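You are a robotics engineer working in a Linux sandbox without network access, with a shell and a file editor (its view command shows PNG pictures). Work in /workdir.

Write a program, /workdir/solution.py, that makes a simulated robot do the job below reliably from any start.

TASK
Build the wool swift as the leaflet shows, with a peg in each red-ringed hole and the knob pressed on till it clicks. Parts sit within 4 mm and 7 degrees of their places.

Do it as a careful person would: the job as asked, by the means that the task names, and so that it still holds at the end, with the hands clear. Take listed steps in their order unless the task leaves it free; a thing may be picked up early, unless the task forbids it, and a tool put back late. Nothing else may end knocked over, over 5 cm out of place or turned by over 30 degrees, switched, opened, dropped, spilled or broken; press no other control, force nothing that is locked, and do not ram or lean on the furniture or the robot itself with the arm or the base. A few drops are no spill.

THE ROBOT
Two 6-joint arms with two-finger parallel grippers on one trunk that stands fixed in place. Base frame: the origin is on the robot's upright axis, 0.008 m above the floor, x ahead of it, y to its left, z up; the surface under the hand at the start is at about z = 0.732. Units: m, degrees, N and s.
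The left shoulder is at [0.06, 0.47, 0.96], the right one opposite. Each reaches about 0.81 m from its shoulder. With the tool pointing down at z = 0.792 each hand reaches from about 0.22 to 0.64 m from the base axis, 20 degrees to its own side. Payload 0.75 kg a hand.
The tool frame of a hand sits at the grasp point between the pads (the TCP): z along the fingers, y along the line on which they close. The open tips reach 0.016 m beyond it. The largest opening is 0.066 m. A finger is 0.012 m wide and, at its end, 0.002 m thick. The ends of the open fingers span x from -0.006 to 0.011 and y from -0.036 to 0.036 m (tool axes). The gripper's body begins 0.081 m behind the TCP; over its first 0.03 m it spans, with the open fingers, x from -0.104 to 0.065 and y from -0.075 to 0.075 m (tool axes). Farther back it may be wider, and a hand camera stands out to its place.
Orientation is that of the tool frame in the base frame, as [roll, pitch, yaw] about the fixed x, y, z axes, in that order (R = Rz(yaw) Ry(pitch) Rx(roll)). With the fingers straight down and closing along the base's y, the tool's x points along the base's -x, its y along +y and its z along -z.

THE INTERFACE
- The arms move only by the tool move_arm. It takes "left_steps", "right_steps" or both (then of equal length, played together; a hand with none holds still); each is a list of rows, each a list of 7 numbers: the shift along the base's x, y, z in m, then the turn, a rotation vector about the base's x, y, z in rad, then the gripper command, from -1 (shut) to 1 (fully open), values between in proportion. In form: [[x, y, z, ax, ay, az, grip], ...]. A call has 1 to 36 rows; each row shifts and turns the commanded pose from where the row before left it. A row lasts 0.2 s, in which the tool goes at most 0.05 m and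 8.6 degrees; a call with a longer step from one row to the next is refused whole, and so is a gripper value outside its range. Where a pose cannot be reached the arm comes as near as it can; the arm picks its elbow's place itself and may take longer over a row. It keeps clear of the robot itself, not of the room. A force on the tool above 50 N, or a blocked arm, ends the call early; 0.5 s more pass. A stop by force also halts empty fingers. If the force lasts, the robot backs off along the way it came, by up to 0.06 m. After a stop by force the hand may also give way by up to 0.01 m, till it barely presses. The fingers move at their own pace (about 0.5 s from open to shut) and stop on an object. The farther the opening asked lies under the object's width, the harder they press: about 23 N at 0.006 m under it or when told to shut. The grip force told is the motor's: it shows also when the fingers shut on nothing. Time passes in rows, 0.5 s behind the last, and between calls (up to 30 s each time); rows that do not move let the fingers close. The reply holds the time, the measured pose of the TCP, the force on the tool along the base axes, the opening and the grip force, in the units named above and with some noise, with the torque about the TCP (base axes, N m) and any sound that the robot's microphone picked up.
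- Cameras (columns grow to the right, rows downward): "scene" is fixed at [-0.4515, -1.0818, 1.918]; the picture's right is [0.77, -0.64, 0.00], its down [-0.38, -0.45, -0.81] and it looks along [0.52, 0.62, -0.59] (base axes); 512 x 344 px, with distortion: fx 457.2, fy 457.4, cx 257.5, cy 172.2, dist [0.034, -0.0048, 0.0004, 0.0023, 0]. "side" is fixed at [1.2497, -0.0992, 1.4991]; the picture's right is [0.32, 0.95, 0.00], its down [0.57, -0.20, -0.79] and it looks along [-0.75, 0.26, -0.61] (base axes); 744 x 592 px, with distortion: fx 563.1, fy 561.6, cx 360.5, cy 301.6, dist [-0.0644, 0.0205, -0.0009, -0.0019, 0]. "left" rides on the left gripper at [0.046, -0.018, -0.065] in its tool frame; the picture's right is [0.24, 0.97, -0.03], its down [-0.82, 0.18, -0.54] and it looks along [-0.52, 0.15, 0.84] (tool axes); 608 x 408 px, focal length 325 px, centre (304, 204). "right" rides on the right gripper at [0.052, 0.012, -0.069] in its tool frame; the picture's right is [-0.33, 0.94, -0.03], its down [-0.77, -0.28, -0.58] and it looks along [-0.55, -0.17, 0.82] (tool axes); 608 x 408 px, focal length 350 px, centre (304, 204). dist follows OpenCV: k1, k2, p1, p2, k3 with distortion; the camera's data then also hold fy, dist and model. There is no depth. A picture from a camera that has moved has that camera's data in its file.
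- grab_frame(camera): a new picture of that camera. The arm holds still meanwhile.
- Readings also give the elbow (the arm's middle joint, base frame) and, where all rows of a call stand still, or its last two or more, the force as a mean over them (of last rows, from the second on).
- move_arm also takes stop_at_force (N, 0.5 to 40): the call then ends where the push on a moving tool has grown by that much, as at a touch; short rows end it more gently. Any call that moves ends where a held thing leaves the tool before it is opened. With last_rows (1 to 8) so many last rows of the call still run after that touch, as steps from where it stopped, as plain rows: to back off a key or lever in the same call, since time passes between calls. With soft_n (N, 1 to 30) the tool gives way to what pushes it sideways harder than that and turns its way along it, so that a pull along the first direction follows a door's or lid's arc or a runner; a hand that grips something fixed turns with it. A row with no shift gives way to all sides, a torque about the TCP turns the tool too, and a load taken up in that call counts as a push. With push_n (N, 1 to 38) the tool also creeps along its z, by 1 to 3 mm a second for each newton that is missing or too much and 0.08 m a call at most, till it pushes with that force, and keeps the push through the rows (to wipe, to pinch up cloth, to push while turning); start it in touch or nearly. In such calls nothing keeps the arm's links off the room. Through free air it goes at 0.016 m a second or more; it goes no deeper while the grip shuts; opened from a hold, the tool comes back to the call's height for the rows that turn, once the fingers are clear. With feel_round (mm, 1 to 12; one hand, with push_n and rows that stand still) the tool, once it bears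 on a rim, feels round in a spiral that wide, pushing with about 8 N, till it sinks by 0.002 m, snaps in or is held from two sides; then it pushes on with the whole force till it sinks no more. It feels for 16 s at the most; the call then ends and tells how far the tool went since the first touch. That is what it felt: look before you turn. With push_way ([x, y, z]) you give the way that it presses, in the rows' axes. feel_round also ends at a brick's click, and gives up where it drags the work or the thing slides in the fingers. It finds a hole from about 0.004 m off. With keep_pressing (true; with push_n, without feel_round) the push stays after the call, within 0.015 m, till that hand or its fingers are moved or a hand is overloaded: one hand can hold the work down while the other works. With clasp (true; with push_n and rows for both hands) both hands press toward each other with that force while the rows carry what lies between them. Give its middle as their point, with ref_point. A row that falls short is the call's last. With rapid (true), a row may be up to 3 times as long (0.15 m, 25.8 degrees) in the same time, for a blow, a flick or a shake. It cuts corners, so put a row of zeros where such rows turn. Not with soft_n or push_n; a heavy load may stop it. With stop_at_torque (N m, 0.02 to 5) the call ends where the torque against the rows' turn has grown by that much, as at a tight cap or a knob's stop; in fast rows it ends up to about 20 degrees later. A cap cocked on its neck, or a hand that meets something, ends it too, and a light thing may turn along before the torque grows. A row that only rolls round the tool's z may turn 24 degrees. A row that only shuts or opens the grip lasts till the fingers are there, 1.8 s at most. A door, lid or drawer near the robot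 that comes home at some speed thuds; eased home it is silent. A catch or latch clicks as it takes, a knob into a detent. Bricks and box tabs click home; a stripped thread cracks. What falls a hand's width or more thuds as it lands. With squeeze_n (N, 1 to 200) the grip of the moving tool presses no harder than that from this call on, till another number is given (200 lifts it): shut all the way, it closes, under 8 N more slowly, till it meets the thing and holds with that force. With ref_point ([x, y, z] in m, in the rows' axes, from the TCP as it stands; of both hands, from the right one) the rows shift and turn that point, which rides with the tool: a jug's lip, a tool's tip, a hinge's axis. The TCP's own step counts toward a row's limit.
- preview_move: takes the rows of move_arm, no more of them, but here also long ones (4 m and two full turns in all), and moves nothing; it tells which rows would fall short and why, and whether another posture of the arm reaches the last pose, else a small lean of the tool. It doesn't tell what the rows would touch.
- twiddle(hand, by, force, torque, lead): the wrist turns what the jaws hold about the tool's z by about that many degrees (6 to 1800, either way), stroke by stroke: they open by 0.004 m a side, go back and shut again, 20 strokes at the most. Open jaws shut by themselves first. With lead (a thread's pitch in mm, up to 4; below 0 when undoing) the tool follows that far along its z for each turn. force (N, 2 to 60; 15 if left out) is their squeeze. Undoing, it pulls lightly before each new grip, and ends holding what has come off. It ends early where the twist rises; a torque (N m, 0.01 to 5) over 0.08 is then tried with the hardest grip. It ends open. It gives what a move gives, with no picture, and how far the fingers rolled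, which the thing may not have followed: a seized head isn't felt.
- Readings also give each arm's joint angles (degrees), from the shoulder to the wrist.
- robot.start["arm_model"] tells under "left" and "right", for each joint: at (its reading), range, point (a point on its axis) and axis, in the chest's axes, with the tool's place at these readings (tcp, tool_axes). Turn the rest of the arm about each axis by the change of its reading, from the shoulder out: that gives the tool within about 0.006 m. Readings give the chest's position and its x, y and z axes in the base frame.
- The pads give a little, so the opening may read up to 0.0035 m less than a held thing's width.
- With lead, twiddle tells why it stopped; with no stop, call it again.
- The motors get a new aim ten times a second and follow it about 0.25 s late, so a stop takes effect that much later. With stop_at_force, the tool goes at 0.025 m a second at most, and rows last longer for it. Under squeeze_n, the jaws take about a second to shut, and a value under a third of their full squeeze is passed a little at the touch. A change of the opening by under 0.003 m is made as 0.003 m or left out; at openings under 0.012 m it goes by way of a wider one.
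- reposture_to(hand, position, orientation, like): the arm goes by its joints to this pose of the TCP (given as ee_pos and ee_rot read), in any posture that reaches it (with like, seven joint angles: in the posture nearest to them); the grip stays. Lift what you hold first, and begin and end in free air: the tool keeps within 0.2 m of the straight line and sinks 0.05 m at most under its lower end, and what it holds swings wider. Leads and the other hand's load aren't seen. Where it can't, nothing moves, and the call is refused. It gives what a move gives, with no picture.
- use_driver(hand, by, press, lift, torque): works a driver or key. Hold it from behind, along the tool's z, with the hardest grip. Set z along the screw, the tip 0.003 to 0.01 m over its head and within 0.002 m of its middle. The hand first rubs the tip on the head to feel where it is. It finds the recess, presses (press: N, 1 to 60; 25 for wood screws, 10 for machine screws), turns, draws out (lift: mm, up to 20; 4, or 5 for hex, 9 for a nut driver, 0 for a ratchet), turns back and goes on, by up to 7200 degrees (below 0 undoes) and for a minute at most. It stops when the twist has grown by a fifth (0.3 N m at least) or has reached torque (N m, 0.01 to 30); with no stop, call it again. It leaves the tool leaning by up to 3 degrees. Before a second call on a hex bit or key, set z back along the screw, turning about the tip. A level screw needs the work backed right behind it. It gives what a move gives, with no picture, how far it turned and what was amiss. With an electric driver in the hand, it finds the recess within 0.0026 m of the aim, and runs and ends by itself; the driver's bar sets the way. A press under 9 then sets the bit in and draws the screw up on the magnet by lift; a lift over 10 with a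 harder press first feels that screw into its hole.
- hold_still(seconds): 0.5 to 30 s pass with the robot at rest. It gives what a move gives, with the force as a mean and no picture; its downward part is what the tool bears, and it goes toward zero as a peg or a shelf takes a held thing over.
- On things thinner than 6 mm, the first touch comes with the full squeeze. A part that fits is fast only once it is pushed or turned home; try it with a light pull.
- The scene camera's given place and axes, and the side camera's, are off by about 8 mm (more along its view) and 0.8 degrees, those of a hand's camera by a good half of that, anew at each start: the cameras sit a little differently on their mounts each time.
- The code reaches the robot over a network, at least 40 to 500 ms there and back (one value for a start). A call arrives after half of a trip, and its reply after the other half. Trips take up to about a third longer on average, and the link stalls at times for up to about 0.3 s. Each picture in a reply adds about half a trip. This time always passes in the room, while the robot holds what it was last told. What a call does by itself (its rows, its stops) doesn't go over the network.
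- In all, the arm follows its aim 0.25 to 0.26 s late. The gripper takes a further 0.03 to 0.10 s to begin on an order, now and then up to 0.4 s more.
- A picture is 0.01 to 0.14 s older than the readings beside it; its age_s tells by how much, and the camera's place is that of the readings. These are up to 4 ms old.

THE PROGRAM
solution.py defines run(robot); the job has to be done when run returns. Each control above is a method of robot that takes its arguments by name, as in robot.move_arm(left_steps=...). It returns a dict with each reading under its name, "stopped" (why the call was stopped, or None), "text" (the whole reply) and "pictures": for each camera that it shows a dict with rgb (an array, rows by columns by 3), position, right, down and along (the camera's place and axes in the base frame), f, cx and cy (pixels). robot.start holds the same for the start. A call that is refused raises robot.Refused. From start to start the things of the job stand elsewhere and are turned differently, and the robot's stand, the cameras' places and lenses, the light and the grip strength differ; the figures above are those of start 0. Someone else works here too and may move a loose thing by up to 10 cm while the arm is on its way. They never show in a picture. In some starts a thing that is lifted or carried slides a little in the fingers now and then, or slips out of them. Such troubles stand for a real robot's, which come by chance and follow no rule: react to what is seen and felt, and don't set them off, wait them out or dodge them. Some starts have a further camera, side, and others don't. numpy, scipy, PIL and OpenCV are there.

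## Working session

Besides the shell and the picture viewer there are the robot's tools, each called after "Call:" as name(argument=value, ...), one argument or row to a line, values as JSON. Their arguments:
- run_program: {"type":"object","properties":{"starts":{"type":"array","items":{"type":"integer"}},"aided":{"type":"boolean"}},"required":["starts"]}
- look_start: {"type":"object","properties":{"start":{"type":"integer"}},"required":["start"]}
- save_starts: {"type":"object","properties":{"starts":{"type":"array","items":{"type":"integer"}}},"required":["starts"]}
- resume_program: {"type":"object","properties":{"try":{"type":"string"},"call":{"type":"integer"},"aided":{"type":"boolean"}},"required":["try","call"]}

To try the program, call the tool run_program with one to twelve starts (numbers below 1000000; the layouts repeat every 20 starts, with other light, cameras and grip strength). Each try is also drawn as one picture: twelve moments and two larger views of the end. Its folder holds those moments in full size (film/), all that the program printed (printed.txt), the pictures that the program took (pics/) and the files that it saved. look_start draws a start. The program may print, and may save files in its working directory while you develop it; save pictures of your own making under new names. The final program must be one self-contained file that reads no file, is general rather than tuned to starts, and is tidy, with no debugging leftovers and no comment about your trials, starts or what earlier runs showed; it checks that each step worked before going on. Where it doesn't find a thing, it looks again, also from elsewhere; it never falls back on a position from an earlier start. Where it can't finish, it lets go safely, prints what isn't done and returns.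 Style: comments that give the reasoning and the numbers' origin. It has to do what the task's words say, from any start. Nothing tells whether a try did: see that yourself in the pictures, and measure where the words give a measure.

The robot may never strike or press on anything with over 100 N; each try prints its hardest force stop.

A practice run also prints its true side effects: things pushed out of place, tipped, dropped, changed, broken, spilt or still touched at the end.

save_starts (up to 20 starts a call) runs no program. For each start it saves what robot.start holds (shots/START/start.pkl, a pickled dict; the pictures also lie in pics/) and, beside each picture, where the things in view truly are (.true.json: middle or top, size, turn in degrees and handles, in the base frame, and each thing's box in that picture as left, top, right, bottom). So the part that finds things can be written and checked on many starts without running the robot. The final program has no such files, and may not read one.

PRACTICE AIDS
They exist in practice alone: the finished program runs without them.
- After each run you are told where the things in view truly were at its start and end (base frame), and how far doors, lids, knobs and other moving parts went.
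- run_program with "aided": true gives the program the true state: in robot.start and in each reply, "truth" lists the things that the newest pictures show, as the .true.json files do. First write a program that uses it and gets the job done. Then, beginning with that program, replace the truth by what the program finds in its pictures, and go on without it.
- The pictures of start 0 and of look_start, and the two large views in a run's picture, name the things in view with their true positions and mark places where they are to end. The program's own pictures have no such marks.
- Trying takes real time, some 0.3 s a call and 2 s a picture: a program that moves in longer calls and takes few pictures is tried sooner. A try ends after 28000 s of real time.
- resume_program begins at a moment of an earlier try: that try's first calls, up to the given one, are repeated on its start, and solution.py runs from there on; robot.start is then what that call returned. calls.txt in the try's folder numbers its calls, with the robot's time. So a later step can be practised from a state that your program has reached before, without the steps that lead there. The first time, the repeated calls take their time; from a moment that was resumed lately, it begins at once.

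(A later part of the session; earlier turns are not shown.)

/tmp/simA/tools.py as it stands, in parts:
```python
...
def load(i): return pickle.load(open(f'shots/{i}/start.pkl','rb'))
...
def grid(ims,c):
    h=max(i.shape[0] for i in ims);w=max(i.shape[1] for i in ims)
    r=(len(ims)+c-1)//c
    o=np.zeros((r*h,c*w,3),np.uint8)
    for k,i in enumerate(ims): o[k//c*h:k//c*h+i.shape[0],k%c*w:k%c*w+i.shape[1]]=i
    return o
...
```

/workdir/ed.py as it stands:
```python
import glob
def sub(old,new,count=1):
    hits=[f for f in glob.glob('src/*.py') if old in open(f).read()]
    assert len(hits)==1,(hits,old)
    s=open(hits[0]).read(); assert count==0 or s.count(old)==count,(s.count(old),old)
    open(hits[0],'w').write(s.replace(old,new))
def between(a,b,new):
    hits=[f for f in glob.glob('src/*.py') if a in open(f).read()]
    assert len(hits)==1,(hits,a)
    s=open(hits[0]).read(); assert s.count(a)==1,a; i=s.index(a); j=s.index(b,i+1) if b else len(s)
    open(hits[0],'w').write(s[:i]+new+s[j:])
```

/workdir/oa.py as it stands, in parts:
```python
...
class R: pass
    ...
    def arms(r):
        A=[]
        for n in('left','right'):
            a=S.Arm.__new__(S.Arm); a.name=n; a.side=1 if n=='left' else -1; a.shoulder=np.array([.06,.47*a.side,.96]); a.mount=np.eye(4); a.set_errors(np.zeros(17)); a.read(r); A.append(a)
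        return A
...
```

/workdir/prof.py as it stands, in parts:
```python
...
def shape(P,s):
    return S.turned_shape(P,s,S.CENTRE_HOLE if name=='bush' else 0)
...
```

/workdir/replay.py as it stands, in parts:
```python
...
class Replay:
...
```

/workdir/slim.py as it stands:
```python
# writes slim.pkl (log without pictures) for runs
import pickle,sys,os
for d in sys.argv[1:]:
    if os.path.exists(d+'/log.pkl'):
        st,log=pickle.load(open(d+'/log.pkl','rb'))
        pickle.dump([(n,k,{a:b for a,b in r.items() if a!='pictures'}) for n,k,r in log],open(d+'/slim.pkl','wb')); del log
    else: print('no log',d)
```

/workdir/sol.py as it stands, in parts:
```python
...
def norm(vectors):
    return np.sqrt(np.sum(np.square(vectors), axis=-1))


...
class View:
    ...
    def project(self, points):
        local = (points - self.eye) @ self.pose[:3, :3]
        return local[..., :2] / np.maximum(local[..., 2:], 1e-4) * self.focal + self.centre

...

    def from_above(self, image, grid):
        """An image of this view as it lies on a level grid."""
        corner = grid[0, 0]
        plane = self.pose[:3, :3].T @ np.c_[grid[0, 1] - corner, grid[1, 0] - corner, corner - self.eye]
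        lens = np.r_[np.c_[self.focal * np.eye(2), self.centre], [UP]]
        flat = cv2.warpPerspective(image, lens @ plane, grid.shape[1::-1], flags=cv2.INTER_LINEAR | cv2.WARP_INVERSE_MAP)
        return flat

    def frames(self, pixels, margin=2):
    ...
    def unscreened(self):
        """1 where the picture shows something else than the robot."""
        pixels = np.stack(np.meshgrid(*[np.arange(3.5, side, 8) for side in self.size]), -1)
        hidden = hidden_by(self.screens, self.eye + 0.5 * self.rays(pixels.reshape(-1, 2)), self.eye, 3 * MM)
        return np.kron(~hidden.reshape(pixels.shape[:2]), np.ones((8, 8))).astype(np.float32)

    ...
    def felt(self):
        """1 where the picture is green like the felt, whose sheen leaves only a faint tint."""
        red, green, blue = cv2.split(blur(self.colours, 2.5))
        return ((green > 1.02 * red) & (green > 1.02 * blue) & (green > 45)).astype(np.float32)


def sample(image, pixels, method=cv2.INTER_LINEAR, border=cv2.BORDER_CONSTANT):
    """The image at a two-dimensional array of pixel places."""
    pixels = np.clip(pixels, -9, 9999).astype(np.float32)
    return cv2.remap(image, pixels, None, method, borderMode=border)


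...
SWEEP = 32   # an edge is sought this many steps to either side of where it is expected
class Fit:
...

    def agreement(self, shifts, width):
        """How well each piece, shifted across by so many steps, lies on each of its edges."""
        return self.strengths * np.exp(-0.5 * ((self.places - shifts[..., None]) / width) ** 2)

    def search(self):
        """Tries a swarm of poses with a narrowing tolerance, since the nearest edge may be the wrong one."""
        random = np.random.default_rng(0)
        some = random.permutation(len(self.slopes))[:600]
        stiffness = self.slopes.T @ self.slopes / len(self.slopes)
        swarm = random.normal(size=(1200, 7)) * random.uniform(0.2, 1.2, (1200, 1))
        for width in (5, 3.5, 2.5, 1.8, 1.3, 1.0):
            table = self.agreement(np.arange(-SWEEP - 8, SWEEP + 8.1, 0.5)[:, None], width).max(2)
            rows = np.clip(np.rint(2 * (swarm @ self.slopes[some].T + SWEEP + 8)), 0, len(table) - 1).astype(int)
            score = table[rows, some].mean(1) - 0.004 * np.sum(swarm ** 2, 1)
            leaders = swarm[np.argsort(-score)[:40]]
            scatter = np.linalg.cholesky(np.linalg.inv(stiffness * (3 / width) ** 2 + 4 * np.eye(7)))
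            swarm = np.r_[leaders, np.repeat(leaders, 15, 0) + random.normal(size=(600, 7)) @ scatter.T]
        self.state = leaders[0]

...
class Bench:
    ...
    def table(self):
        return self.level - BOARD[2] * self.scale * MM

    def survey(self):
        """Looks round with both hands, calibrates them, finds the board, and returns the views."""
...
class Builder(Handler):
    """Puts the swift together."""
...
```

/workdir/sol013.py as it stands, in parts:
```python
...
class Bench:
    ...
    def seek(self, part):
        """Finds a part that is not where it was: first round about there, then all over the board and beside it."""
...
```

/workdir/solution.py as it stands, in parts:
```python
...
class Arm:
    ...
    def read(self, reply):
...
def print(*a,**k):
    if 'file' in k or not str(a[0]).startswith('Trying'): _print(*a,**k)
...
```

```bash
cd /workdir; ls runs | tail -14 | tr '\n' ' '; df -h /workdir /tmp | cut -c1-100; du -sh runs; free -m; pgrep -af f5.py | cut -c1-60; cat v/f5_all.txt | cut -c1-200; python -c "import ast;ast.parse(open('solution.py').read());print('ok')"; wc solution.py
```

```text
027_start158 027_start159 028_start161 028_start163 028_start164 028_start166 028_start167 028_start168 028_start171 028_start173 028_start174 028_start176 028_start177 028_start179 Filesystem      Size  Used Avail Use% Mounted on
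/dev/vda        252G   21G   61G  25% /
/dev/vda        252G   21G   61G  25% /
19G	runs
               total        used        free      shared  buff/cache   available
Mem:            3984         312        3734          13         122        3672
Swap:              0           0           0
025_start120 | weak spindle ['0.34'] | scale -0.2% | t 78
025_start122 | weak spindle ['0.301'] | scale -0.3% | t 71
025_start123 | weak spindle ['0.334'] | scale -0.0% | t 73
025_start125 | weak spindle ['0.317'] | scale -0.0% | t 152
025_start127 | scale -0.2% | t 72
025_start128 | scale -0.2% | t 75
025_start129 | scale +0.0% | t 77
025_start130 | weak spindle ['0.357'] | scale -0.1% | t 89
025_start131 | weak spindle ['0.317'] | scale -0.1% | t 74
ok
  2366  15532 123496 solution.py
```

```bash
cd /workdir && uptime; ls -la --time-style=full-iso runs/028_start161 runs/028_start179 v/f5_all.txt | cut -c1-120; du -sh runs/028* | tr '\n' ' '; tail -5 runs/028_start161/printed.txt 2>/dev/null | cut -c1-200; tail -3 runs/028_start161/calls.txt 2>/dev/null | cut -c1-200
```

```text
 13:56:19 up 22:30,  0 users,  load average: 0.00, 0.08, 3.32
-rw-r--r-- 1 agent agent  456 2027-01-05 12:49:42.016633662 +0000 v/f5_all.txt

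runs/028_start161:
total 152
drwxr-xr-x   4 agent agent   4096 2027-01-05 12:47:45.752629413 +0000 .
drwxr-xr-x 118 agent agent   4096 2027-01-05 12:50:10.084634688 +0000 ..
drwxr-xr-x   2 agent agent   4096 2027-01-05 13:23:51.437549895 +0000 .link
drwxr-xr-x   2 agent agent   4096 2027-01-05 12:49:35.471672611 +0000 pics
-rw-r--r--   1 agent agent      0 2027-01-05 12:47:45.112629390 +0000 printed.txt
-rw-r--r--   1 agent agent 123496 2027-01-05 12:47:44.816151436 +0000 solution.py
-rw-r--r--   1 agent agent   9442 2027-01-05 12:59:39.732655508 +0000 trace.txt

runs/028_start179:
total 152
drwxr-xr-x   4 agent agent   4096 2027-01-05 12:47:49.532629551 +0000 .
drwxr-xr-x 118 agent agent   4096 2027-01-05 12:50:10.084634688 +0000 ..
drwxr-xr-x   2 agent agent   4096 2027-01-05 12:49:42.560633682 +0000 .link
drwxr-xr-x   2 agent agent   4096 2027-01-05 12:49:40.020372579 +0000 pics
-rw-r--r--   1 agent agent      0 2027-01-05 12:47:49.072766652 +0000 printed.txt
-rw-r--r--   1 agent agent 123496 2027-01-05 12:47:48.732712783 +0000 solution.py
-rw-r--r--   1 agent agent   9271 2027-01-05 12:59:35.464655352 +0000 trace.txt
14M	runs/028_start161 13M	runs/028_start163 12M	runs/028_start164 13M	runs/028_start166 14M	runs/028_start167 14M	runs/028_start168 14M	runs/028_start171 13M	runs/028_start173 13M	runs/028_start174 13M	runs/028_start176 13M	runs/028_start177 13M	runs/028_start179 
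```

```bash
cd /workdir && for d in runs/028*; do echo $d $(stat -c %y $d/trace.txt | cut -c12-19) $(tail -1 $d/trace.txt | cut -c1-100); done; dmesg 2>/dev/null | tail -5; ps aux --sort=-rss | head -5 | cut -c1-160; nproc; cat dev*.py 2>/dev/null | head -70; cat build.py
```

```text
runs/028_start161 12:59:39 [58] rings dark arm 113 [14, 70, 16, 14, 92, 14]
runs/028_start163 13:31:39 [58] rings dark arm 113 [33, 95, 32, 27, 123, 27]
runs/028_start164 13:26:40 [58] rings dark arm 113 [32, 95, 30, 39, 124, 27]
runs/028_start166 13:26:20 [58] rings dark arm 113 [-11, 50, -10, -8, 57, -9]
runs/028_start167 13:31:15 [58] rings dark arm 113 [15, 69, 15, 14, 93, 14]
runs/028_start168 13:24:09 [58] rings dark arm 113 [1, 79, 2, 4, 56, 2]
runs/028_start171 13:26:29 [58] rings dark arm 113 [22, 105, 20, 19, 93, 19]
runs/028_start173 13:31:20 [58] rings dark arm 113 [10, 59, 11, 8, 81, 8]
runs/028_start174 13:31:38 [58] rings dark arm 113 [8, 56, 9, 9, 58, 10]
runs/028_start176 13:30:59 [58] rings dark arm 113 [31, 64, 30, 32, 37, 31]
runs/028_start177 13:29:39 [58] rings dark arm 113 [-24, 31, -19, -18, 37, -17]
runs/028_start179 12:59:35 [58] found spindle [ 0.306 -0.161 0.783] support 0.231 tilt 0.539
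USER       PID %CPU %MEM    VSZ   RSS TTY      STAT START   TIME COMMAND
root         1  0.5  0.3  67620 15092 ?        S<Ll Jan04   7:57 /process_api --firecracker-init --addr 0.0.0.0:2024 --max-ws-buffer-size 32768 --block-local-co
agent     2016  0.0  0.1   7112  4236 ?        R    13:56   0:00 ps aux --sort=-rss
agent      451  0.0  0.0   6388  3772 ?        Ss   Jan04   0:01 bash /dev/fd/3
2

# ---- development recorder
import pickle as _pickle, time as _time, traceback as _tb
np.set_printoptions(suppress=True, linewidth=200, precision=3)
_LOG=[]
_SHOW=[]
_vi=View.__init__
def _vinit(s,arm): s.call=len(_LOG); _vi(s,arm)
View.__init__=_vinit
def trace(*a,show=None):
    if show: _SHOW.append((a[:2],[(v.call,v.pose) for v in show[0]],show[1].edges,show[1].planes,show[2])); a=a+(f'#{len(_SHOW)-1}',)
    print(f"[{len(_LOG)}]",*[(round(float(x),3) if isinstance(x,(float,np.floating)) else x.round(1) if isinstance(x,np.ndarray) and abs(x).max()>1.2 else x) for x in a],file=_OUT,flush=True)
import sys as _sys
_OUT=_sys.stdout
_T0=_time.time(); _LIMIT=globals().get('_LIMIT',4800); _CALLS=globals().get('_CALLS',1500); _print=print
def print(*a,**k):
    if 'file' in k or not str(a[0]).startswith('Trying'): _print(*a,**k)
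class _Cut(Exception): pass
class _Rec:
    def __init__(s,r): s.r=r; s.start=r.start; s.Refused=r.Refused
    def __getattr__(s,n):
        f=getattr(s.r,n)
        def g(**k):
            if _time.time()-_T0>_LIMIT or len(_LOG)>_CALLS: raise _Cut()
            r=f(**k); c=dict(r)
            c['pictures']={a:{**p,'rgb':cv2.imencode('.png',np.asarray(p['rgb']))[1]} for a,p in r.get('pictures',{}).items()}
            _LOG.append((n,k,c))
            extra=[l for l in r['text'].split('\n') if not l.startswith(('t:','left_','right_','chest','left joints','right joints','taken'))]
            if extra or r.get('stopped'): trace('REPLY',n,r.get('stopped'),extra)
            return r
        return g
_run=run
def run(robot):
    global _OUT
    _OUT=open('trace.txt','w'); t=_time.time()
    try: _run(_Rec(robot))
    except Exception: trace(_tb.format_exc()); print(_tb.format_exc()[-100:])
    finally:
        trace('real time',_time.time()-t,'cpu',_time.process_time()); _pickle.dump(_SHOW,open('show.pkl','wb')); _pickle.dump((robot.start,_LOG),open('log.pkl','wb'))
import glob,sys,re
src=''.join(open(f).read() for f in sorted(glob.glob('src/*.py')))
if sys.argv[1:]==['final']:
    src=''.join(l for l in src.splitlines(True) if not l.lstrip().startswith('trace('))
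    open('solution.py','w').write(src.rstrip()+'\n')
else:
    dev=src+''.join(open(f).read() for f in sys.argv[1:])+open('dev_rec.py').read()
    open('solution.py','w').write(dev); open('sol.py','w').write(dev)
```

```bash
cd /workdir && export OMP_NUM_THREADS=1; mkdir -p runs/000_short && python - <<'E'
import pickle
s,l=pickle.load(open('runs/027_start141/log.pkl','rb')); pickle.dump((s,l[:58]),open('runs/000_short/log.pkl','wb'))
E
python mem.py sol 000_short & python mem.py sol027 000_short > v/m27.txt; wait; echo; cat v/m27.txt; cat src/35_calib.py
```

```text
import rss 80 peak 80 t 0
log rss 95 peak 95 t 0
start ['97912', '97912'] 0
calibrate ['402980', '159220'] 19
find_board ['356584', '266768'] 27
find ['308584', '308584'] 36
find ['309400', '309400'] 41
find ['321156', '321156'] 61
find ['322852', '322852'] 68
find ['323340', '323340'] 77
find ['338600', '338600'] 94
stock ['338632', '253348'] 96

import rss 80 peak 80 t 0
log rss 95 peak 95 t 0
start ['98068', '98068'] 0
calibrate ['402308', '159964'] 20
find_board ['356708', '267008'] 27
find ['305772', '305772'] 36
find ['312580', '312580'] 42
find ['322464', '322464'] 60
find ['322640', '322640'] 66
find ['323688', '323688'] 74
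find ['334804', '334804'] 89
stock ['334704', '186328'] 89
# ---------------------------------------------------------------- calibration on the felt

WORKSPACE = np.array([[0.10, -0.66], [0.86, 0.76]])   # what the hands reach, and half an arm of the swift more
PATCH = 16                                            # half a side of a matched patch of felt, mm


def grain_map(view, grid):
    """The felt's grain (2 to 6 mm) as seen from above, at unit contrast, and how much of each patch is felt."""
    pixels = view.project(grid)
    mask = sample(cv2.erode(view.felt(), np.ones((7, 7))), pixels, cv2.INTER_NEAREST)
    mask *= norm(grid - view.eye) < 0.5   # farther off, a pixel is coarser than the grain
    grey = sample(view.rgb.astype(np.float32).mean(2), pixels, cv2.INTER_CUBIC) * mask

    def local_mean(image, sigma):
        return blur(image, sigma) / (blur(mask, sigma) + 1e-3)

    grain = (local_mean(grey, 0.8) - local_mean(grey, 3)) * mask
    grain /= np.sqrt(local_mean(grain ** 2, 8) + 0.1)
    return grain, cv2.blur(mask, (2 * PATCH + 1,) * 2)


def match_felt(views, height, reach):
    """Pixels of the same spots of felt in pairs of views, sought up to reach mm from where they are expected."""
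    grid = level_grid(*WORKSPACE, MM, height)
    rim = PATCH + reach
    cells = np.mgrid[rim:grid.shape[0] - rim:20, rim:grid.shape[1] - rim:20].reshape(2, -1)
    spots = grid[cells[0], cells[1]]
    grains, usable = [], []
    for view in views:
        grain, cover = grain_map(view, grid)
        grains.append(grain)
        usable.append(cover[cells[0], cells[1]] > 0.85)
    sights = [unit(spots - view.eye) for view in views]
    matches = []
    for a, b in itertools.combinations(range(len(views)), 2):
        # The grain is a sheen on the nap and looks alike only from within about 35 degrees.
        shared = np.flatnonzero(usable[a] & usable[b] & (np.sum(sights[a] * sights[b], 1) > np.cos(35 * DEG)))
        found = []
        for k in shared[::len(shared) // 30 + 1]:
            x, y = cells[:, k]
            patch = grains[a][x - PATCH:x + PATCH + 1, y - PATCH:y + PATCH + 1]
            area = grains[b][x - rim:x + rim + 1, y - rim:y + rim + 1]
            score = cv2.matchTemplate(area, patch, cv2.TM_CCORR) / patch.size
            i, j = np.unravel_index(score.argmax(), score.shape)
            if score[i, j] > 0.45 and 0 < min(i, j) and max(i, j) < 2 * reach:   # chance gives about 0.3
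                shift = [i + vertex_offset(*score[i - 1:i + 2, j]), j + vertex_offset(*score[i, j - 1:j + 2]), reach]
                found.append([spots[k], spots[k] + (np.array(shift) - reach) * MM])
        if len(found) >= 3:
            here, there = np.transpose(found, (1, 0, 2))
            agree = norm(there - here - np.median(there - here, 0)) < 8 * MM
            if agree.sum() >= max(3, len(found) / 2):
                matches.append((views[a], views[b], views[a].project(here[agree]), views[b].project(there[agree])))
    return matches


def calibrate(arms, views, height):
    """Finds the errors of both arms and the felt's height that make all views agree.

    Returns the height, and how uncertain it leaves the place of either tool over the middle of the table.
    """
    # Spreads from the robot's description: degrees at the wrist, less at the big joints, a few millimetres and
    # half a degree at the camera's mount and the arm's base, a centimetre in the height of the stand.
    arm_spread = np.r_[np.array([1, 0.6, 0.6, 2.5, 2.5, 2.5]) * DEG, [4 * MM] * 3, [0.35 * DEG] * 3,
                       [4 * MM] * 3, [0.25 * DEG] * 2]
    spread = np.r_[arm_spread, arm_spread, 15 * MM]
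    state = np.r_[arms[0].errors, arms[1].errors, 0] / spread
    unknowns = np.eye(len(state))

    def adopt(values):
        values = values * spread
        for arm, own in zip(arms, values[:-1].reshape(2, -1)):
            arm.set_errors(own)
        for view in views:
            view.place()
        return height + values[-1]

    def pixel_errors(values):
        level = adopt(values)
        return np.concatenate([b.project(a.on_level(in_a, level)) - in_b for a, b, in_a, in_b in matches])

    def tools_apart(values):
        level = adopt(values)
        left, right = [arm.tool_at(arm.solve(pose([0.35, 0, height], FINGERS_DOWN)))[:3, 3] for arm in arms]
        return np.r_[left - right, left[2] - level]

    def slopes(function):
        now = function(state)
        return now, np.stack([function(state + d) - now for d in 1e-3 * unknowns], -1) / 1e-3

    for reach in (45, 45, 25, 5):
        matches = match_felt(views, adopt(state), reach)
        if not matches:
            return height, np.inf
        # The matches of a pair share the noise of its two readings, so many count little more than a few.
        share = np.concatenate([np.full(len(m[2]), min(1, 6 / len(m[2]))) for m in matches])
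        for tolerance in (reach, reach / 3, reach / 8, 1.0, 0.6):
            errors, slope = slopes(pixel_errors)
            weight = np.repeat(share / (1 + (norm(errors) / tolerance) ** 2) ** 2, 2) / max(0.4, tolerance / 4) ** 2
            slope = slope.reshape(-1, len(state))
            information = slope.T @ (slope * weight[:, None]) + unknowns
            state = state - np.linalg.solve(information, slope.T @ (weight * errors.ravel()) + state)
        trace("calibration", reach, len(matches), sum(m[0].arm is not m[1].arm for m in matches), len(errors), np.percentile(norm(errors), [50, 90]))
    _, slope = slopes(tools_apart)
    doubt = np.sqrt(np.diag(slope @ np.linalg.solve(information, slope.T)).max())
    return adopt(state), doubt
```

```bash
cd /workdir && export OMP_NUM_THREADS=1; python - <<'E'
from ed import *
sub('''    pixels = view.project(grid)
    mask = sample(cv2.erode(view.felt(), np.ones((7, 7))), pixels, cv2.INTER_NEAREST)
    mask *= norm(grid - view.eye) < 0.5   # farther off, a pixel is coarser than the grain
    grey = sample(view.rgb.astype(np.float32).mean(2), pixels, cv2.INTER_CUBIC) * mask
''','''    mask = view.from_above(cv2.erode(view.felt(), np.ones((7, 7))), grid, cv2.INTER_NEAREST)
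    mask *= norm(grid - view.eye) < 0.5   # farther off, a pixel is coarser than the grain
    grey = view.from_above(view.rgb.astype(np.float32).mean(2), grid, cv2.INTER_CUBIC) * mask
''')
sub('grains.append(grain)','grains.append(np.float16(grain))   # they would take up over 100 MB otherwise')
sub('cv2.matchTemplate(area, patch, cv2.TM_CCORR)','cv2.matchTemplate(np.float32(area), np.float32(patch), cv2.TM_CCORR)')
sub('def from_above(self, image, grid):','def from_above(self, image, grid, method=cv2.INTER_LINEAR):')
sub('''        flat = cv2.warpPerspective(image, lens @ plane, grid.shape[1::-1], flags=cv2.INTER_LINEAR | cv2.WARP_INVERSE_MAP)
        return flat
''','''        return cv2.warpPerspective(image, lens @ plane, grid.shape[1::-1], flags=method | cv2.WARP_INVERSE_MAP)
''')
sub('np.kron(~hidden.reshape(pixels.shape[:2]), np.ones((8, 8))).astype(np.float32)','np.kron(~hidden.reshape(pixels.shape[:2]), np.ones((8, 8), np.uint8))')
sub('''def sample(image, pixels, method=cv2.INTER_LINEAR, border=cv2.BORDER_CONSTANT):''','''def sample(image, pixels, border=cv2.BORDER_CONSTANT):''')
sub('cv2.remap(image, pixels, None, method, borderMode=border)','cv2.remap(image, pixels, None, cv2.INTER_LINEAR, borderMode=border)')
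sub('''            table = self.agreement(np.arange(-SWEEP - 8, SWEEP + 8.1, 0.5)[:, None], width).max(2)
''','''            table = self.agreement(np.arange(-SWEEP - 8, SWEEP + 8.1, 0.5)[:, None], width, some).max(2)
''')
sub('score = table[rows, some].mean(1)','score = table[rows, np.arange(len(some))].mean(1)')
sub('''    def agreement(self, shifts, width):''','''    def agreement(self, shifts, width, pieces=slice(None)):''')
sub('return self.strengths * np.exp(-0.5 * ((self.places - shifts[..., None]) / width) ** 2)','return self.strengths[pieces] * np.exp(-0.5 * ((self.places[pieces] - shifts[..., None]) / width) ** 2)')
s=open('dev_rec.py').read()
s=s.replace("_LOG.append((n,k,c))","_LOG.append(None); _pickle.dump((n,k,c),_TMP)")
s=s.replace("    global _OUT\n","    global _OUT,_TMP\n    _TMP=open('log.tmp','w+b')\n")
s=s.replace("_pickle.dump((robot.start,_LOG),open('log.pkl','wb'))","_TMP.seek(0); _pickle.dump((robot.start,[_pickle.load(_TMP) for _ in _LOG]),open('log.pkl','wb')); _TMP.truncate(0)")
open('dev_rec.py','w').write(s)
E
grep -n "sample(" src/*.py | grep -v "def sample" | cut -c1-170; python build.py; python mem.py sol 000_short; python - <<'E'
import sol as S, sol027 as O, numpy as np
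from replay import *
E=[]
for M in (S,O):
    M._OUT=open('/dev/null','w'); B=M.Builder(Replay('000_short')); B.survey(); E.append(np.r_[B.arms[0].errors,B.arms[1].errors,B.level,B.board[:3,3],B.scale])
print(abs(E[0]-E[1]).max())
E
```

```text
src/40_fit.py:65:            profiles.append(np.mean([sample(view.tones, lines + k * along[:, None], border=cv2.BORDER_REPLICATE)
src/45_search.py:84:                one, other = [sample(response, (cells + k * across * radius / CELL)[..., ::-1]) for k in (-1, 1)]
src/60_bench.py:189:        colours = [sample(view.colours, view.project(spots)[None])[0] for view, spots in seen if len(spots)]
src/60_bench.py:322:            upright = sample(share, (turned - grid[0, 0])[..., 1::-1] / (3 * MM))
src/70_build.py:66:            tones = [sample(view.tones, view.project(spots)[None])[0] for view, spots in seen if len(spots)]
import rss 80 peak 80 t 0
log rss 96 peak 96 t 0
start ['98568', '98568'] 0
calibrate ['312088', '184172'] 18
find_board ['258244', '258244'] 22
find ['271396', '271396'] 31
find ['277272', '277272'] 36
find ['299904', '299904'] 55
find ['302696', '302696'] 62
find ['303936', '303936'] 71
find ['315720', '315720'] 88
stock ['315796', '243328'] 90
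4.358835056783583e-06
```

```bash
cd /workdir && cp solution.py sol029.py && rm -rf runs/028_*
```

```text
(no output)
```

Call:
run_program(
  starts=[181,183,184,186,187,191,194,196,197,199],
  aided=true,
)

```text
start 181: the program ran to its end; ended at 1129 s after 734 calls; force stops 0; side effects: none; picture: runs/029_start181/film.png
truly, at the start (base frame, m): swift foot middle [0.387, 0.004, 0.767], turned -119.0 degrees; cross foot middle [0.462, 0.272, 0.767], turned -166.0 degrees; steel spindle middle [0.407, -0.227, 0.789], turned 38.0 degrees; nylon bush middle [0.595, -0.186, 0.764], turned 86.0 degrees; swift arm middle [0.432, 0.322, 0.766], turned -167.0 degrees; swift arm middle [0.388, 0.442, 0.766], turned 173.0 degrees; skein peg middle [0.55, -0.226, 0.809], turned -83.0 degrees; skein peg middle [0.626, -0.217, 0.809], turned -19.0 degrees; skein peg middle [0.558, -0.293, 0.809], turned 66.0 degrees; skein peg middle [0.629, -0.313, 0.808], turned -146.0 degrees; red knob middle [0.436, -0.316, 0.768], turned 59.0 degrees; green work board middle [0.476, 0.036, 0.762], turned -83.0 degrees
truly, at the end (base frame, m): swift foot middle [0.402, -0.004, 0.767], turned -120.0 degrees; cross foot middle [0.402, -0.004, 0.767], turned 150.0 degrees; steel spindle middle [0.403, -0.004, 0.793], turned 17.0 degrees; nylon bush middle [0.402, -0.004, 0.787], turned -146.0 degrees; swift arm middle [0.403, -0.004, 0.804], turned 101.0 degrees; swift arm middle [0.403, -0.004, 0.804], turned 11.0 degrees; skein peg middle [0.297, -0.024, 0.854], turned -60.0 degrees; skein peg middle [0.424, -0.11, 0.853], turned -45.0 degrees; skein peg middle [0.382, 0.102, 0.853], turned 66.0 degrees; skein peg middle [0.51, 0.017,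 0.852], turned -150.0 degrees; red knob middle [0.403, -0.004, 0.828], turned 171.0 degrees
The swift is built.

start 183: the program ran to its end; ended at 1384 s after 808 calls; force stops 0; side effects: none; picture: runs/029_start183/film.png
truly, at the start (base frame, m): swift foot middle [0.563, 0.009, 0.755], turned 145.0 degrees; cross foot middle [0.499, 0.272, 0.755], turned -175.0 degrees; steel spindle middle [0.379, -0.213, 0.777], turned 147.0 degrees; nylon bush middle [0.495, -0.376, 0.751], turned 51.0 degrees; swift arm middle [0.488, 0.319, 0.753], turned -174.0 degrees; swift arm middle [0.508, 0.469, 0.751], turned 172.0 degrees; skein peg middle [0.519, -0.24, 0.797], turned 158.0 degrees; skein peg middle [0.596, -0.243, 0.797], turned 77.0 degrees; skein peg middle [0.517, -0.308, 0.797], turned 49.0 degrees; skein peg middle [0.594, -0.31, 0.797], turned 68.0 degrees; red knob middle [0.424, -0.122, 0.756], turned 52.0 degrees; green work board middle [0.483, 0.032, 0.749], turned -92.0 degrees
truly, at the end (base frame, m): swift foot middle [0.417, 0.061, 0.755], turned 70.0 degrees; cross foot middle [0.417, 0.061, 0.755], turned 160.0 degrees; steel spindle middle [0.418, 0.061, 0.781], turned 111.0 degrees; nylon bush middle [0.417, 0.061, 0.775], turned 36.0 degrees; swift arm middle [0.418, 0.061, 0.792], turned 110.0 degrees; swift arm middle [0.418, 0.062, 0.792], turned 20.0 degrees; skein peg middle [0.521, 0.099, 0.841], turned -86.0 degrees; skein peg middle [0.456, -0.041, 0.842], turned 99.0 degrees; skein peg middle [0.38, 0.164, 0.842], turned 34.0 degrees; skein peg middle [0.316, 0.024, 0.842], turned 39.0 degrees; red knob middle [0.419, 0.062, 0.816], turned 132.0 degrees
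The light arm slipped out of the fingers.
The swift is built.

start 184: the program ran to its end; ended at 1230 s after 740 calls; force stops 0; side effects: none; picture: runs/029_start184/film.png
truly, at the start (base frame, m): swift foot middle [0.554, -0.017, 0.769], turned -21.0 degrees; cross foot middle [0.499, 0.15, 0.769], turned -163.0 degrees; steel spindle middle [0.414, -0.301, 0.791], turned -48.0 degrees; nylon bush middle [0.469, -0.184, 0.765], turned -95.0 degrees; swift arm middle [0.549, 0.344, 0.767], turned -164.0 degrees; swift arm middle [0.517, 0.247, 0.767], turned 177.0 degrees; skein peg middle [0.528, -0.331, 0.811], turned -93.0 degrees; skein peg middle [0.604, -0.336, 0.811], turned -93.0 degrees; skein peg middle [0.524, -0.398, 0.811], turned 13.0 degrees; skein peg middle [0.601, -0.403, 0.811], turned -3.0 degrees; red knob middle [0.499, -0.253, 0.769], turned -30.0 degrees; green work board middle [0.5, -0.06, 0.763], turned -93.0 degrees
truly, at the end (base frame, m): swift foot middle [0.432, -0.02, 0.769], turned -130.0 degrees; cross foot middle [0.431, -0.02, 0.769], turned 140.0 degrees; steel spindle middle [0.432, -0.02, 0.794], turned -60.0 degrees; nylon bush middle [0.431, -0.021, 0.788], turned -123.0 degrees; swift arm middle [0.432, -0.021, 0.805], turned 91.0 degrees; swift arm middle [0.432, -0.02, 0.805], turned -179.0 degrees; skein peg middle [0.324, -0.022, 0.855], turned -48.0 degrees; skein peg middle [0.434, -0.129, 0.855], turned -81.0 degrees; skein peg middle [0.43, 0.088, 0.855], turned 11.0 degrees; skein peg middle [0.541, -0.019, 0.854], turned -22.0 degrees; red knob middle [0.432, -0.02, 0.829], turned 56.0 degrees; green work board middle [0.5, -0.06, 0.763], turned -93.0 degrees
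The swift is built.

start 186: the program ran to its end; ended at 2767 s after 1387 calls; force stops 0; side effects: swift peg3 on the floor; picture: runs/029_start186/film.png
truly, at the start (base frame, m): swift foot middle [0.411, 0.025, 0.751], turned 178.0 degrees; cross foot middle [0.475, 0.211, 0.751], turned 170.0 degrees; steel spindle middle [0.377, -0.273, 0.772], turned 95.0 degrees; nylon bush middle [0.533, -0.227, 0.747], turned 141.0 degrees; swift arm middle [0.482, 0.266, 0.749], turned 168.0 degrees; swift arm middle [0.497, 0.401, 0.749], turned -10.0 degrees; skein peg middle [0.491, -0.28, 0.792], turned -78.0 degrees; skein peg middle [0.569, -0.262, 0.791], turned 14.0 degrees; skein peg middle [0.486, -0.346, 0.792], turned -94.0 degrees; skein peg middle [0.561, -0.352, 0.792], turned 134.0 degrees; red knob middle [0.362, -0.438, 0.742], turned -83.0 degrees; green work board middle [0.468, -0.012, 0.745], turned -94.0 degrees
truly, at the end (base frame, m): swift foot middle [0.401, -0.042, 0.751], turned -121.0 degrees; cross foot middle [0.401, -0.042, 0.751], turned 149.0 degrees; steel spindle middle [0.401, -0.042, 0.776], turned 69.0 degrees; nylon bush middle [0.401, -0.041, 0.77], turned -143.0 degrees; swift arm middle [0.401, -0.042, 0.787], turned 90.0 degrees; swift arm middle [0.402, -0.042, 0.787], turned 180.0 degrees; skein peg middle [0.295, -0.041, 0.836], turned -138.0 degrees; skein peg middle [0.401, 0.065, 0.836], turned -28.0 degrees; skein peg middle [0.016, 0.295, -0.001], turned 23.0 degrees; skein peg middle [0.515, -0.32, 0.761], turned -125.0 degrees; red knob middle [0.401, -0.041, 0.81], turned -85.0 degrees; green work board middle [0.468, -0.012, 0.745], turned -94.0 degrees; yellow long-sleeved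 top middle [0.758, -0.23, 0.759], its own corners (two of the hem, then the upper outer ends) [[0.717, -0.308, 0.732], [0.686, -0.164, 0.734], [0.76, -0.134, 0.741], [0.779, -0.228, 0.734]], the middle of its top edge [0.799, -0.206, 0.754], 17% lying open
ALLS: raise _Cut()
                                                    ^^^^^^^^^^^^
<run_path>._Cut

start 187: the program ran to its end; ended at 1274 s after 752 calls; force stops 0; side effects: none; picture: runs/029_start187/film.png
truly, at the start (base frame, m): swift foot middle [0.341, 0.111, 0.76], turned -132.0 degrees; cross foot middle [0.416, 0.254, 0.76], turned 179.0 degrees; steel spindle middle [0.399, -0.211, 0.782], turned -4.0 degrees; nylon bush middle [0.46, -0.356, 0.757], turned 39.0 degrees; swift arm middle [0.417, 0.308, 0.759], turned -176.0 degrees; swift arm middle [0.49, 0.432, 0.757], turned 172.0 degrees; skein peg middle [0.496, -0.251, 0.801], turned 154.0 degrees; skein peg middle [0.571, -0.246, 0.801], turned -86.0 degrees; skein peg middle [0.5, -0.316, 0.801], turned -86.0 degrees; skein peg middle [0.575, -0.311, 0.801], turned -32.0 degrees; red knob middle [0.319, -0.131, 0.761], turned 56.0 degrees; green work board middle [0.437, 0.008, 0.755], turned -86.0 degrees
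truly, at the end (base frame, m): swift foot middle [0.474, -0.039, 0.76], turned -130.0 degrees; cross foot middle [0.474, -0.04, 0.76], turned -40.0 degrees; steel spindle middle [0.474, -0.04, 0.785], turned 61.0 degrees; nylon bush middle [0.474, -0.04, 0.779], turned 128.0 degrees; swift arm middle [0.474, -0.041, 0.796], turned 91.0 degrees; swift arm middle [0.475, -0.04, 0.796], turned 1.0 degrees; skein peg middle [0.368, -0.042, 0.844], turned 124.0 degrees; skein peg middle [0.476, -0.147, 0.844], turned -76.0 degrees; skein peg middle [0.473, 0.065, 0.844], turned -107.0 degrees; skein peg middle [0.581, -0.038, 0.844], turned -55.0 degrees; red knob middle [0.474, -0.04, 0.819], turned 17.0 degrees
The light arm slipped out of the fingers.
The swift is built.

start 191: the program ran to its end; ended at 2880 s after 1437 calls; force stops 0; side effects: none; picture: runs/029_start191/film.png
truly, at the start (base frame, m): swift foot middle [0.484, 0.023, 0.763], turned -112.0 degrees; cross foot middle [0.378, 0.357, 0.763], turned -177.0 degrees; steel spindle middle [0.325, -0.114, 0.783], turned 49.0 degrees; nylon bush middle [0.543, -0.06, 0.759], turned -49.0 degrees; swift arm middle [0.378, 0.412, 0.761], turned 179.0 degrees; swift arm middle [0.346, 0.579, 0.758], turned 50.0 degrees; skein peg middle [0.437, -0.13, 0.803], turned -86.0 degrees; skein peg middle [0.511, -0.125, 0.803], turned 23.0 degrees; skein peg middle [0.441, -0.195, 0.803], turned -71.0 degrees; skein peg middle [0.515, -0.19, 0.803], turned 155.0 degrees; red knob middle [0.29, -0.039, 0.763], turned 24.0 degrees; green work board middle [0.379, 0.126, 0.757], turned -86.0 degrees
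truly, at the end (base frame, m): swift foot middle [0.4, 0.061, 0.763], turned -120.0 degrees; cross foot middle [0.4, 0.061, 0.763], turned 150.0 degrees; nylon bush middle [0.4, 0.061, 0.781], turned 14.0 degrees; swift arm middle [0.399, 0.062, 0.798], turned 106.0 degrees; swift arm middle [0.399, 0.062, 0.798], turned 16.0 degrees; skein peg middle [0.298, 0.034, 0.845], turned 70.0 degrees; skein peg middle [0.427, -0.039, 0.845], turned 40.0 degrees; skein peg middle [0.371, 0.162, 0.845], turned -151.0 degrees; skein peg middle [0.484, 0.085, 0.76], turned 125.0 degrees; red knob middle [0.398, 0.062, 0.822], turned 118.0 degrees; green shorts middle [0.673, 0.265, 0.774], its own corners (two of the hem, then the upper outer ends) [[0.724, 0.229, 0.743], [0.697, 0.337, 0.744], [0.719, 0.355, 0.768], [0.767, 0.229, 0.747]], the middle of its top edge [0.676, 0.351, 0.788], 20% lying open; folded blue top middle [0.719, -0.315, 0.78]; folded blue top middle [0.725, -0.321, 0.755]; green work board middle [0.379, 0.126, 0.757], turned -86.0 degrees; swift leaflet middle [0.853, 0.51, 0.875], turned -89.0 degrees; yellow long-sleeved top middle [0.686, -0.031, 0.771], its own corners (two of the hem, then the upper outer ends) [[0.657, -0.114, 0.744], [0.606, 0.025, 0.746], [0.675, 0.064, 0.753], [0.706, -0.027, 0.746]], the middle of its top edge [0.724, -0.001, 0.766], 17% lying open
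The peg 3 slipped out of the fingers.
ALLS: raise _Cut()
                                                    ^^^^^^^^^^^^
<run_path>._Cut

start 194: the program ran to its end; ended at 1372 s after 869 calls; force stops 0; side effects: none; picture: runs/029_start194/film.png
truly, at the start (base frame, m): swift foot middle [0.491, 0.09, 0.758], turned 90.0 degrees; cross foot middle [0.43, 0.293, 0.758], turned 177.0 degrees; steel spindle middle [0.412, -0.184, 0.78], turned -103.0 degrees; nylon bush middle [0.447, -0.151, 0.755], turned -89.0 degrees; swift arm middle [0.478, 0.35, 0.757], turned 166.0 degrees; swift arm middle [0.569, 0.5, 0.754], turned 22.0 degrees; skein peg middle [0.525, -0.212, 0.8], turned -92.0 degrees; skein peg middle [0.6, -0.215, 0.8], turned 5.0 degrees; skein peg middle [0.522, -0.279, 0.8], turned -92.0 degrees; skein peg middle [0.598, -0.282, 0.8], turned -92.0 degrees; red knob middle [0.601, -0.133, 0.759], turned 130.0 degrees; green work board middle [0.492, 0.054, 0.753], turned -92.0 degrees
truly, at the end (base frame, m): swift foot middle [0.42, 0.02, 0.758], turned 50.0 degrees; cross foot middle [0.421, 0.02, 0.758], turned 140.0 degrees; steel spindle middle [0.421, 0.02, 0.784], turned -27.0 degrees; nylon bush middle [0.421, 0.021, 0.777], turned -51.0 degrees; swift arm middle [0.422, 0.02, 0.794], turned 94.0 degrees; swift arm middle [0.422, 0.02, 0.794], turned 4.0 degrees; skein peg middle [0.315, 0.013, 0.844], turned -151.0 degrees; skein peg middle [0.428, -0.087, 0.843], turned -78.0 degrees; skein peg middle [0.415, 0.127, 0.843], turned -121.0 degrees; skein peg middle [0.529, 0.027, 0.842], turned -107.0 degrees; red knob middle [0.422, 0.02, 0.818], turned 174.0 degrees
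The swift is built.

start 196: the program ran to its end; ended at 2719 s after 1354 calls; force stops 0; side effects: swift peg1 on the floor; picture: runs/029_start196/film.png
truly, at the start (base frame, m): swift foot middle [0.462, -0.069, 0.764], turned 73.0 degrees; cross foot middle [0.493, 0.144, 0.764], turned -16.0 degrees; steel spindle middle [0.386, -0.334, 0.785], turned 82.0 degrees; nylon bush middle [0.32, -0.388, 0.76], turned -118.0 degrees; swift arm middle [0.5, 0.216, 0.762], turned -8.0 degrees; swift arm middle [0.607, 0.323, 0.758], turned -8.0 degrees; skein peg middle [0.497, -0.37, 0.805], turned -137.0 degrees; skein peg middle [0.572, -0.378, 0.805], turned 23.0 degrees; skein peg middle [0.489, -0.436, 0.805], turned 29.0 degrees; skein peg middle [0.565, -0.444, 0.805], turned 27.0 degrees; red knob middle [0.492, -0.54, 0.755], turned -165.0 degrees; green work board middle [0.483, -0.1, 0.758], turned -96.0 degrees
truly, at the end (base frame, m): swift foot middle [0.425, -0.037, 0.764], turned 50.0 degrees; cross foot middle [0.424, -0.037, 0.764], turned -40.0 degrees; steel spindle middle [0.423, -0.037, 0.789], turned 72.0 degrees; nylon bush middle [0.424, -0.037, 0.783], turned -153.0 degrees; swift arm middle [0.423, -0.037, 0.8], turned -98.0 degrees; swift arm middle [0.423, -0.037, 0.8], turned -8.0 degrees; skein peg middle [-0.54, 0.09, 0.011], turned 128.0 degrees; skein peg middle [0.408, -0.144, 0.849], turned 72.0 degrees; skein peg middle [0.438, 0.07, 0.849], turned -12.0 degrees; skein peg middle [0.529, -0.051, 0.85], turned 103.0 degrees; red knob middle [0.421, -0.037, 0.824], turned -135.0 degrees; green work board middle [0.483, -0.1, 0.758], turned -96.0 degrees
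Not mounted: peg 2.

start 197: the program ran to its end; ended at 1528 s after 898 calls; force stops 0; side effects: none; picture: runs/029_start197/film.png
truly, at the start (base frame, m): swift foot middle [0.462, 0.069, 0.771], turned 42.0 degrees; cross foot middle [0.444, 0.252, 0.771], turned -177.0 degrees; steel spindle middle [0.29, -0.268, 0.793], turned 48.0 degrees; nylon bush middle [0.278, -0.15, 0.767], turned 66.0 degrees; swift arm middle [0.394, 0.442, 0.759], turned 1.0 degrees; swift arm middle [0.495, 0.358, 0.769], turned 170.0 degrees; skein peg middle [0.43, -0.284, 0.814], turned 101.0 degrees; skein peg middle [0.508, -0.285, 0.814], turned -174.0 degrees; skein peg middle [0.429, -0.353, 0.814], turned -135.0 degrees; skein peg middle [0.507, -0.354, 0.814], turned -2.0 degrees; red knob middle [0.364, -0.409, 0.771], turned -50.0 degrees; green work board middle [0.39, -0.01, 0.765], turned -91.0 degrees; green shorts middle [0.693, 0.106, 0.782], its own corners (two of the hem, then the upper outer ends) [[0.741, 0.066, 0.751], [0.723, 0.176, 0.751], [0.746, 0.193, 0.775], [0.784, 0.062, 0.754]], the middle of its top edge [0.703, 0.192, 0.795], 20% lying open; yellow long-sleeved top middle [0.683, -0.19, 0.779], its own corners (two of the hem, then the upper outer ends) [[0.648, -0.27, 0.751], [0.608, -0.128, 0.753], [0.679, -0.094, 0.76], [0.704, -0.187, 0.753]], the middle of its top edge [0.723, -0.163, 0.773], 17% lying open; folded blue top middle [0.696, -0.438, 0.787]
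truly, at the end (base frame, m): swift foot middle [0.435, -0.04, 0.771], turned 59.0 degrees; cross foot middle [0.436, -0.04, 0.771], turned 149.0 degrees; steel spindle middle [0.437, -0.04, 0.797], turned 1.0 degrees; nylon bush middle [0.436, -0.04, 0.791], turned 65.0 degrees; swift arm middle [0.437, -0.04, 0.808], turned 104.0 degrees; swift arm middle [0.438, -0.04, 0.808], turned 14.0 degrees; skein peg middle [0.331, -0.067, 0.859], turned 40.0 degrees; skein peg middle [0.464, -0.147, 0.859], turned 74.0 degrees; skein peg middle [0.411, 0.067, 0.859], turned -138.0 degrees; skein peg middle [0.545, -0.013, 0.858], turned -27.0 degrees; red knob middle [0.438, -0.04, 0.832], turned -97.0 degrees; green work board middle [0.39, -0.01, 0.765], turned -91.0 degrees; folded blue top middle [0.696, -0.438, 0.787]
The swift is built.

start 199: the program ran to its end; ended at 1087 s after 723 calls; force stops 0; side effects: none; picture: runs/029_start199/film.png
truly, at the start (base frame, m): swift foot middle [0.457, 0.122, 0.762], turned -99.0 degrees; cross foot middle [0.328, 0.325, 0.762], turned -179.0 degrees; steel spindle middle [0.3, -0.164, 0.783], turned -123.0 degrees; nylon bush middle [0.344, -0.119, 0.758], turned -168.0 degrees; swift arm middle [0.347, 0.405, 0.76], turned 167.0 degrees; swift arm middle [0.369, 0.538, 0.757], turned -155.0 degrees; skein peg middle [0.415, -0.18, 0.803], turned -121.0 degrees; skein peg middle [0.491, -0.174, 0.803], turned -86.0 degrees; skein peg middle [0.42, -0.246, 0.803], turned 74.0 degrees; skein peg middle [0.496, -0.24, 0.803], turned 16.0 degrees; red knob middle [0.324, -0.355, 0.753], turned -78.0 degrees; green work board middle [0.353, 0.082, 0.756], turned -86.0 degrees; green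 shorts middle [0.654, 0.223, 0.773], its own corners (two of the hem, then the upper outer ends) [[0.705, 0.187, 0.742], [0.677, 0.295, 0.742], [0.698, 0.314, 0.767], [0.748, 0.188, 0.746]], the middle of its top edge [0.655, 0.309, 0.787], 20% lying open; yellow long-sleeved top middle [0.672, -0.073, 0.77], its own corners (two of the hem, then the upper outer ends) [[0.644, -0.156, 0.743], [0.59, -0.019, 0.745], [0.659, 0.022, 0.751], [0.692, -0.068, 0.745]], the middle of its top edge [0.709, -0.043, 0.765], 17% lying open
truly, at the end (base frame, m): swift foot middle [0.372, 0.057, 0.762], turned -131.0 degrees; cross foot middle [0.371, 0.057, 0.762], turned 139.0 degrees; steel spindle middle [0.371, 0.057, 0.787], turned -69.0 degrees; nylon bush middle [0.371, 0.058, 0.781], turned -123.0 degrees; swift arm middle [0.371, 0.058, 0.798], turned 90.0 degrees; swift arm middle [0.371, 0.057, 0.798], turned 180.0 degrees; skein peg middle [0.265, 0.057, 0.847], turned -26.0 degrees; skein peg middle [0.371, -0.049, 0.847], turned -166.0 degrees; skein peg middle [0.371, 0.165, 0.847], turned 38.0 degrees; skein peg middle [0.478, 0.057, 0.847], turned -4.0 degrees; red knob middle [0.371, 0.058, 0.821], turned -94.0 degrees; green work board middle [0.353, 0.082, 0.756], turned -86.0 degrees; green shorts middle [0.654, 0.223, 0.773], its own corners (two of the hem, then the upper outer ends) [[0.705, 0.187, 0.742], [0.677, 0.295, 0.742], [0.698, 0.314, 0.767], [0.748, 0.188, 0.746]], the middle of its top edge [0.655, 0.309, 0.787], 20% lying open; folded blue top middle [0.696, -0.32, 0.779]
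The foot slipped out of the fingers.
The swift is built.
```

```bash
cd /workdir; export OMP_NUM_THREADS=1; python slim.py runs/029* >/dev/null 2>&1; cat ex.py; python ex.py "029*" | cut -c1-260; for s in 186 191 196; do echo $s; grep -e SETBACK -e REPLY -e DROPPED runs/029_start$s/trace.txt | cut -c1-150; done
```

```text
# ex.py GLOB: calls in which a free peg jumped (>8 mm), with what the program was doing
import glob,sys,pickle,numpy as np,re
for d in sorted(glob.glob('runs/'+sys.argv[1])):
    log=pickle.load(open(d+'/slim.pkl','rb')); L=[(int(l[1:l.index(']')]),l) for l in open(d+'/trace.txt').read().splitlines() if l[:1]=='[']; last=None
    for i,(n,k,r) in enumerate(log):
        P=[(np.array(x['centre']),x['tilt']) for x in r.get('truth') or [] if 'peg' in x['name']]
        bad=sum(t>15 for _,t in P)
        if (last is not None and bad>last or 'thud' in str(r.get('heard'))) and n=='move_arm' and any(i-6<c<=i+1 and re.search(' sink | ease | rest ',l) for c,l in L):
            print(d[-3:],i,[l[:46] for c,l in L if c<=i+1 and re.search(' sink | ease | rest ',l)][-1:],[l[:34] for c,l in L if c<=i and 'steady' in l][-1:])
        last=bad
186 931 ['[930]    sink 6 11.254 [-0.634  0.446] [3.3, -'] ['[848] steady peg 3 cost 3.85 [ 77.']
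191 623 ['[623] ease to go 0.493 sunk -0.18 off [-0.194 '] ['[583] steady peg 3 cost 2.432 [ 72']
191 716 ['[717]    rest [-1.6 -1.6 -3.5]'] ['[699] steady peg 1 cost 0.032 [47.']
186
[367] REPLY move_arm None ['heard: snap']
[571] SETBACK the left arm has no free way
[640] SETBACK the left arm has no free way
[829] SETBACK the left arm has no free way
[887] SETBACK the left arm has no free way
[891] REPLY move_arm None ['heard: thud']
[1369] SETBACK the peg 4 is nowhere to be seen
191
[415] REPLY move_arm None ['heard: snap']
[627] SETBACK the peg 3 is not seen in its seat
[1038] REPLY move_arm None ['heard: pop']
[1202] SETBACK the right arm has no free way
[1333] REPLY move_arm stopped in row 23 (left hand): the held thing left the tool; the commanded pose is now the measured one ['stopped in row 23 (lef
[1333] SETBACK the left arm did not get there: stopped in row 23 (left hand): the held thing left the tool; the commanded pose is now the measured one
[1334] DROPPED peg 3
[1437] SETBACK the peg 3 is nowhere to be seen
196
[228] SETBACK the light arm has moved
[390] REPLY move_arm None ['heard: snap']
[592] SETBACK the left arm has no free way
[790] SETBACK the left arm has no free way
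[794] REPLY move_arm None ['heard: thud, thud']
[1105] SETBACK the peg 2 is nowhere to be seen
[1344] SETBACK the peg 2 is nowhere to be seen
```

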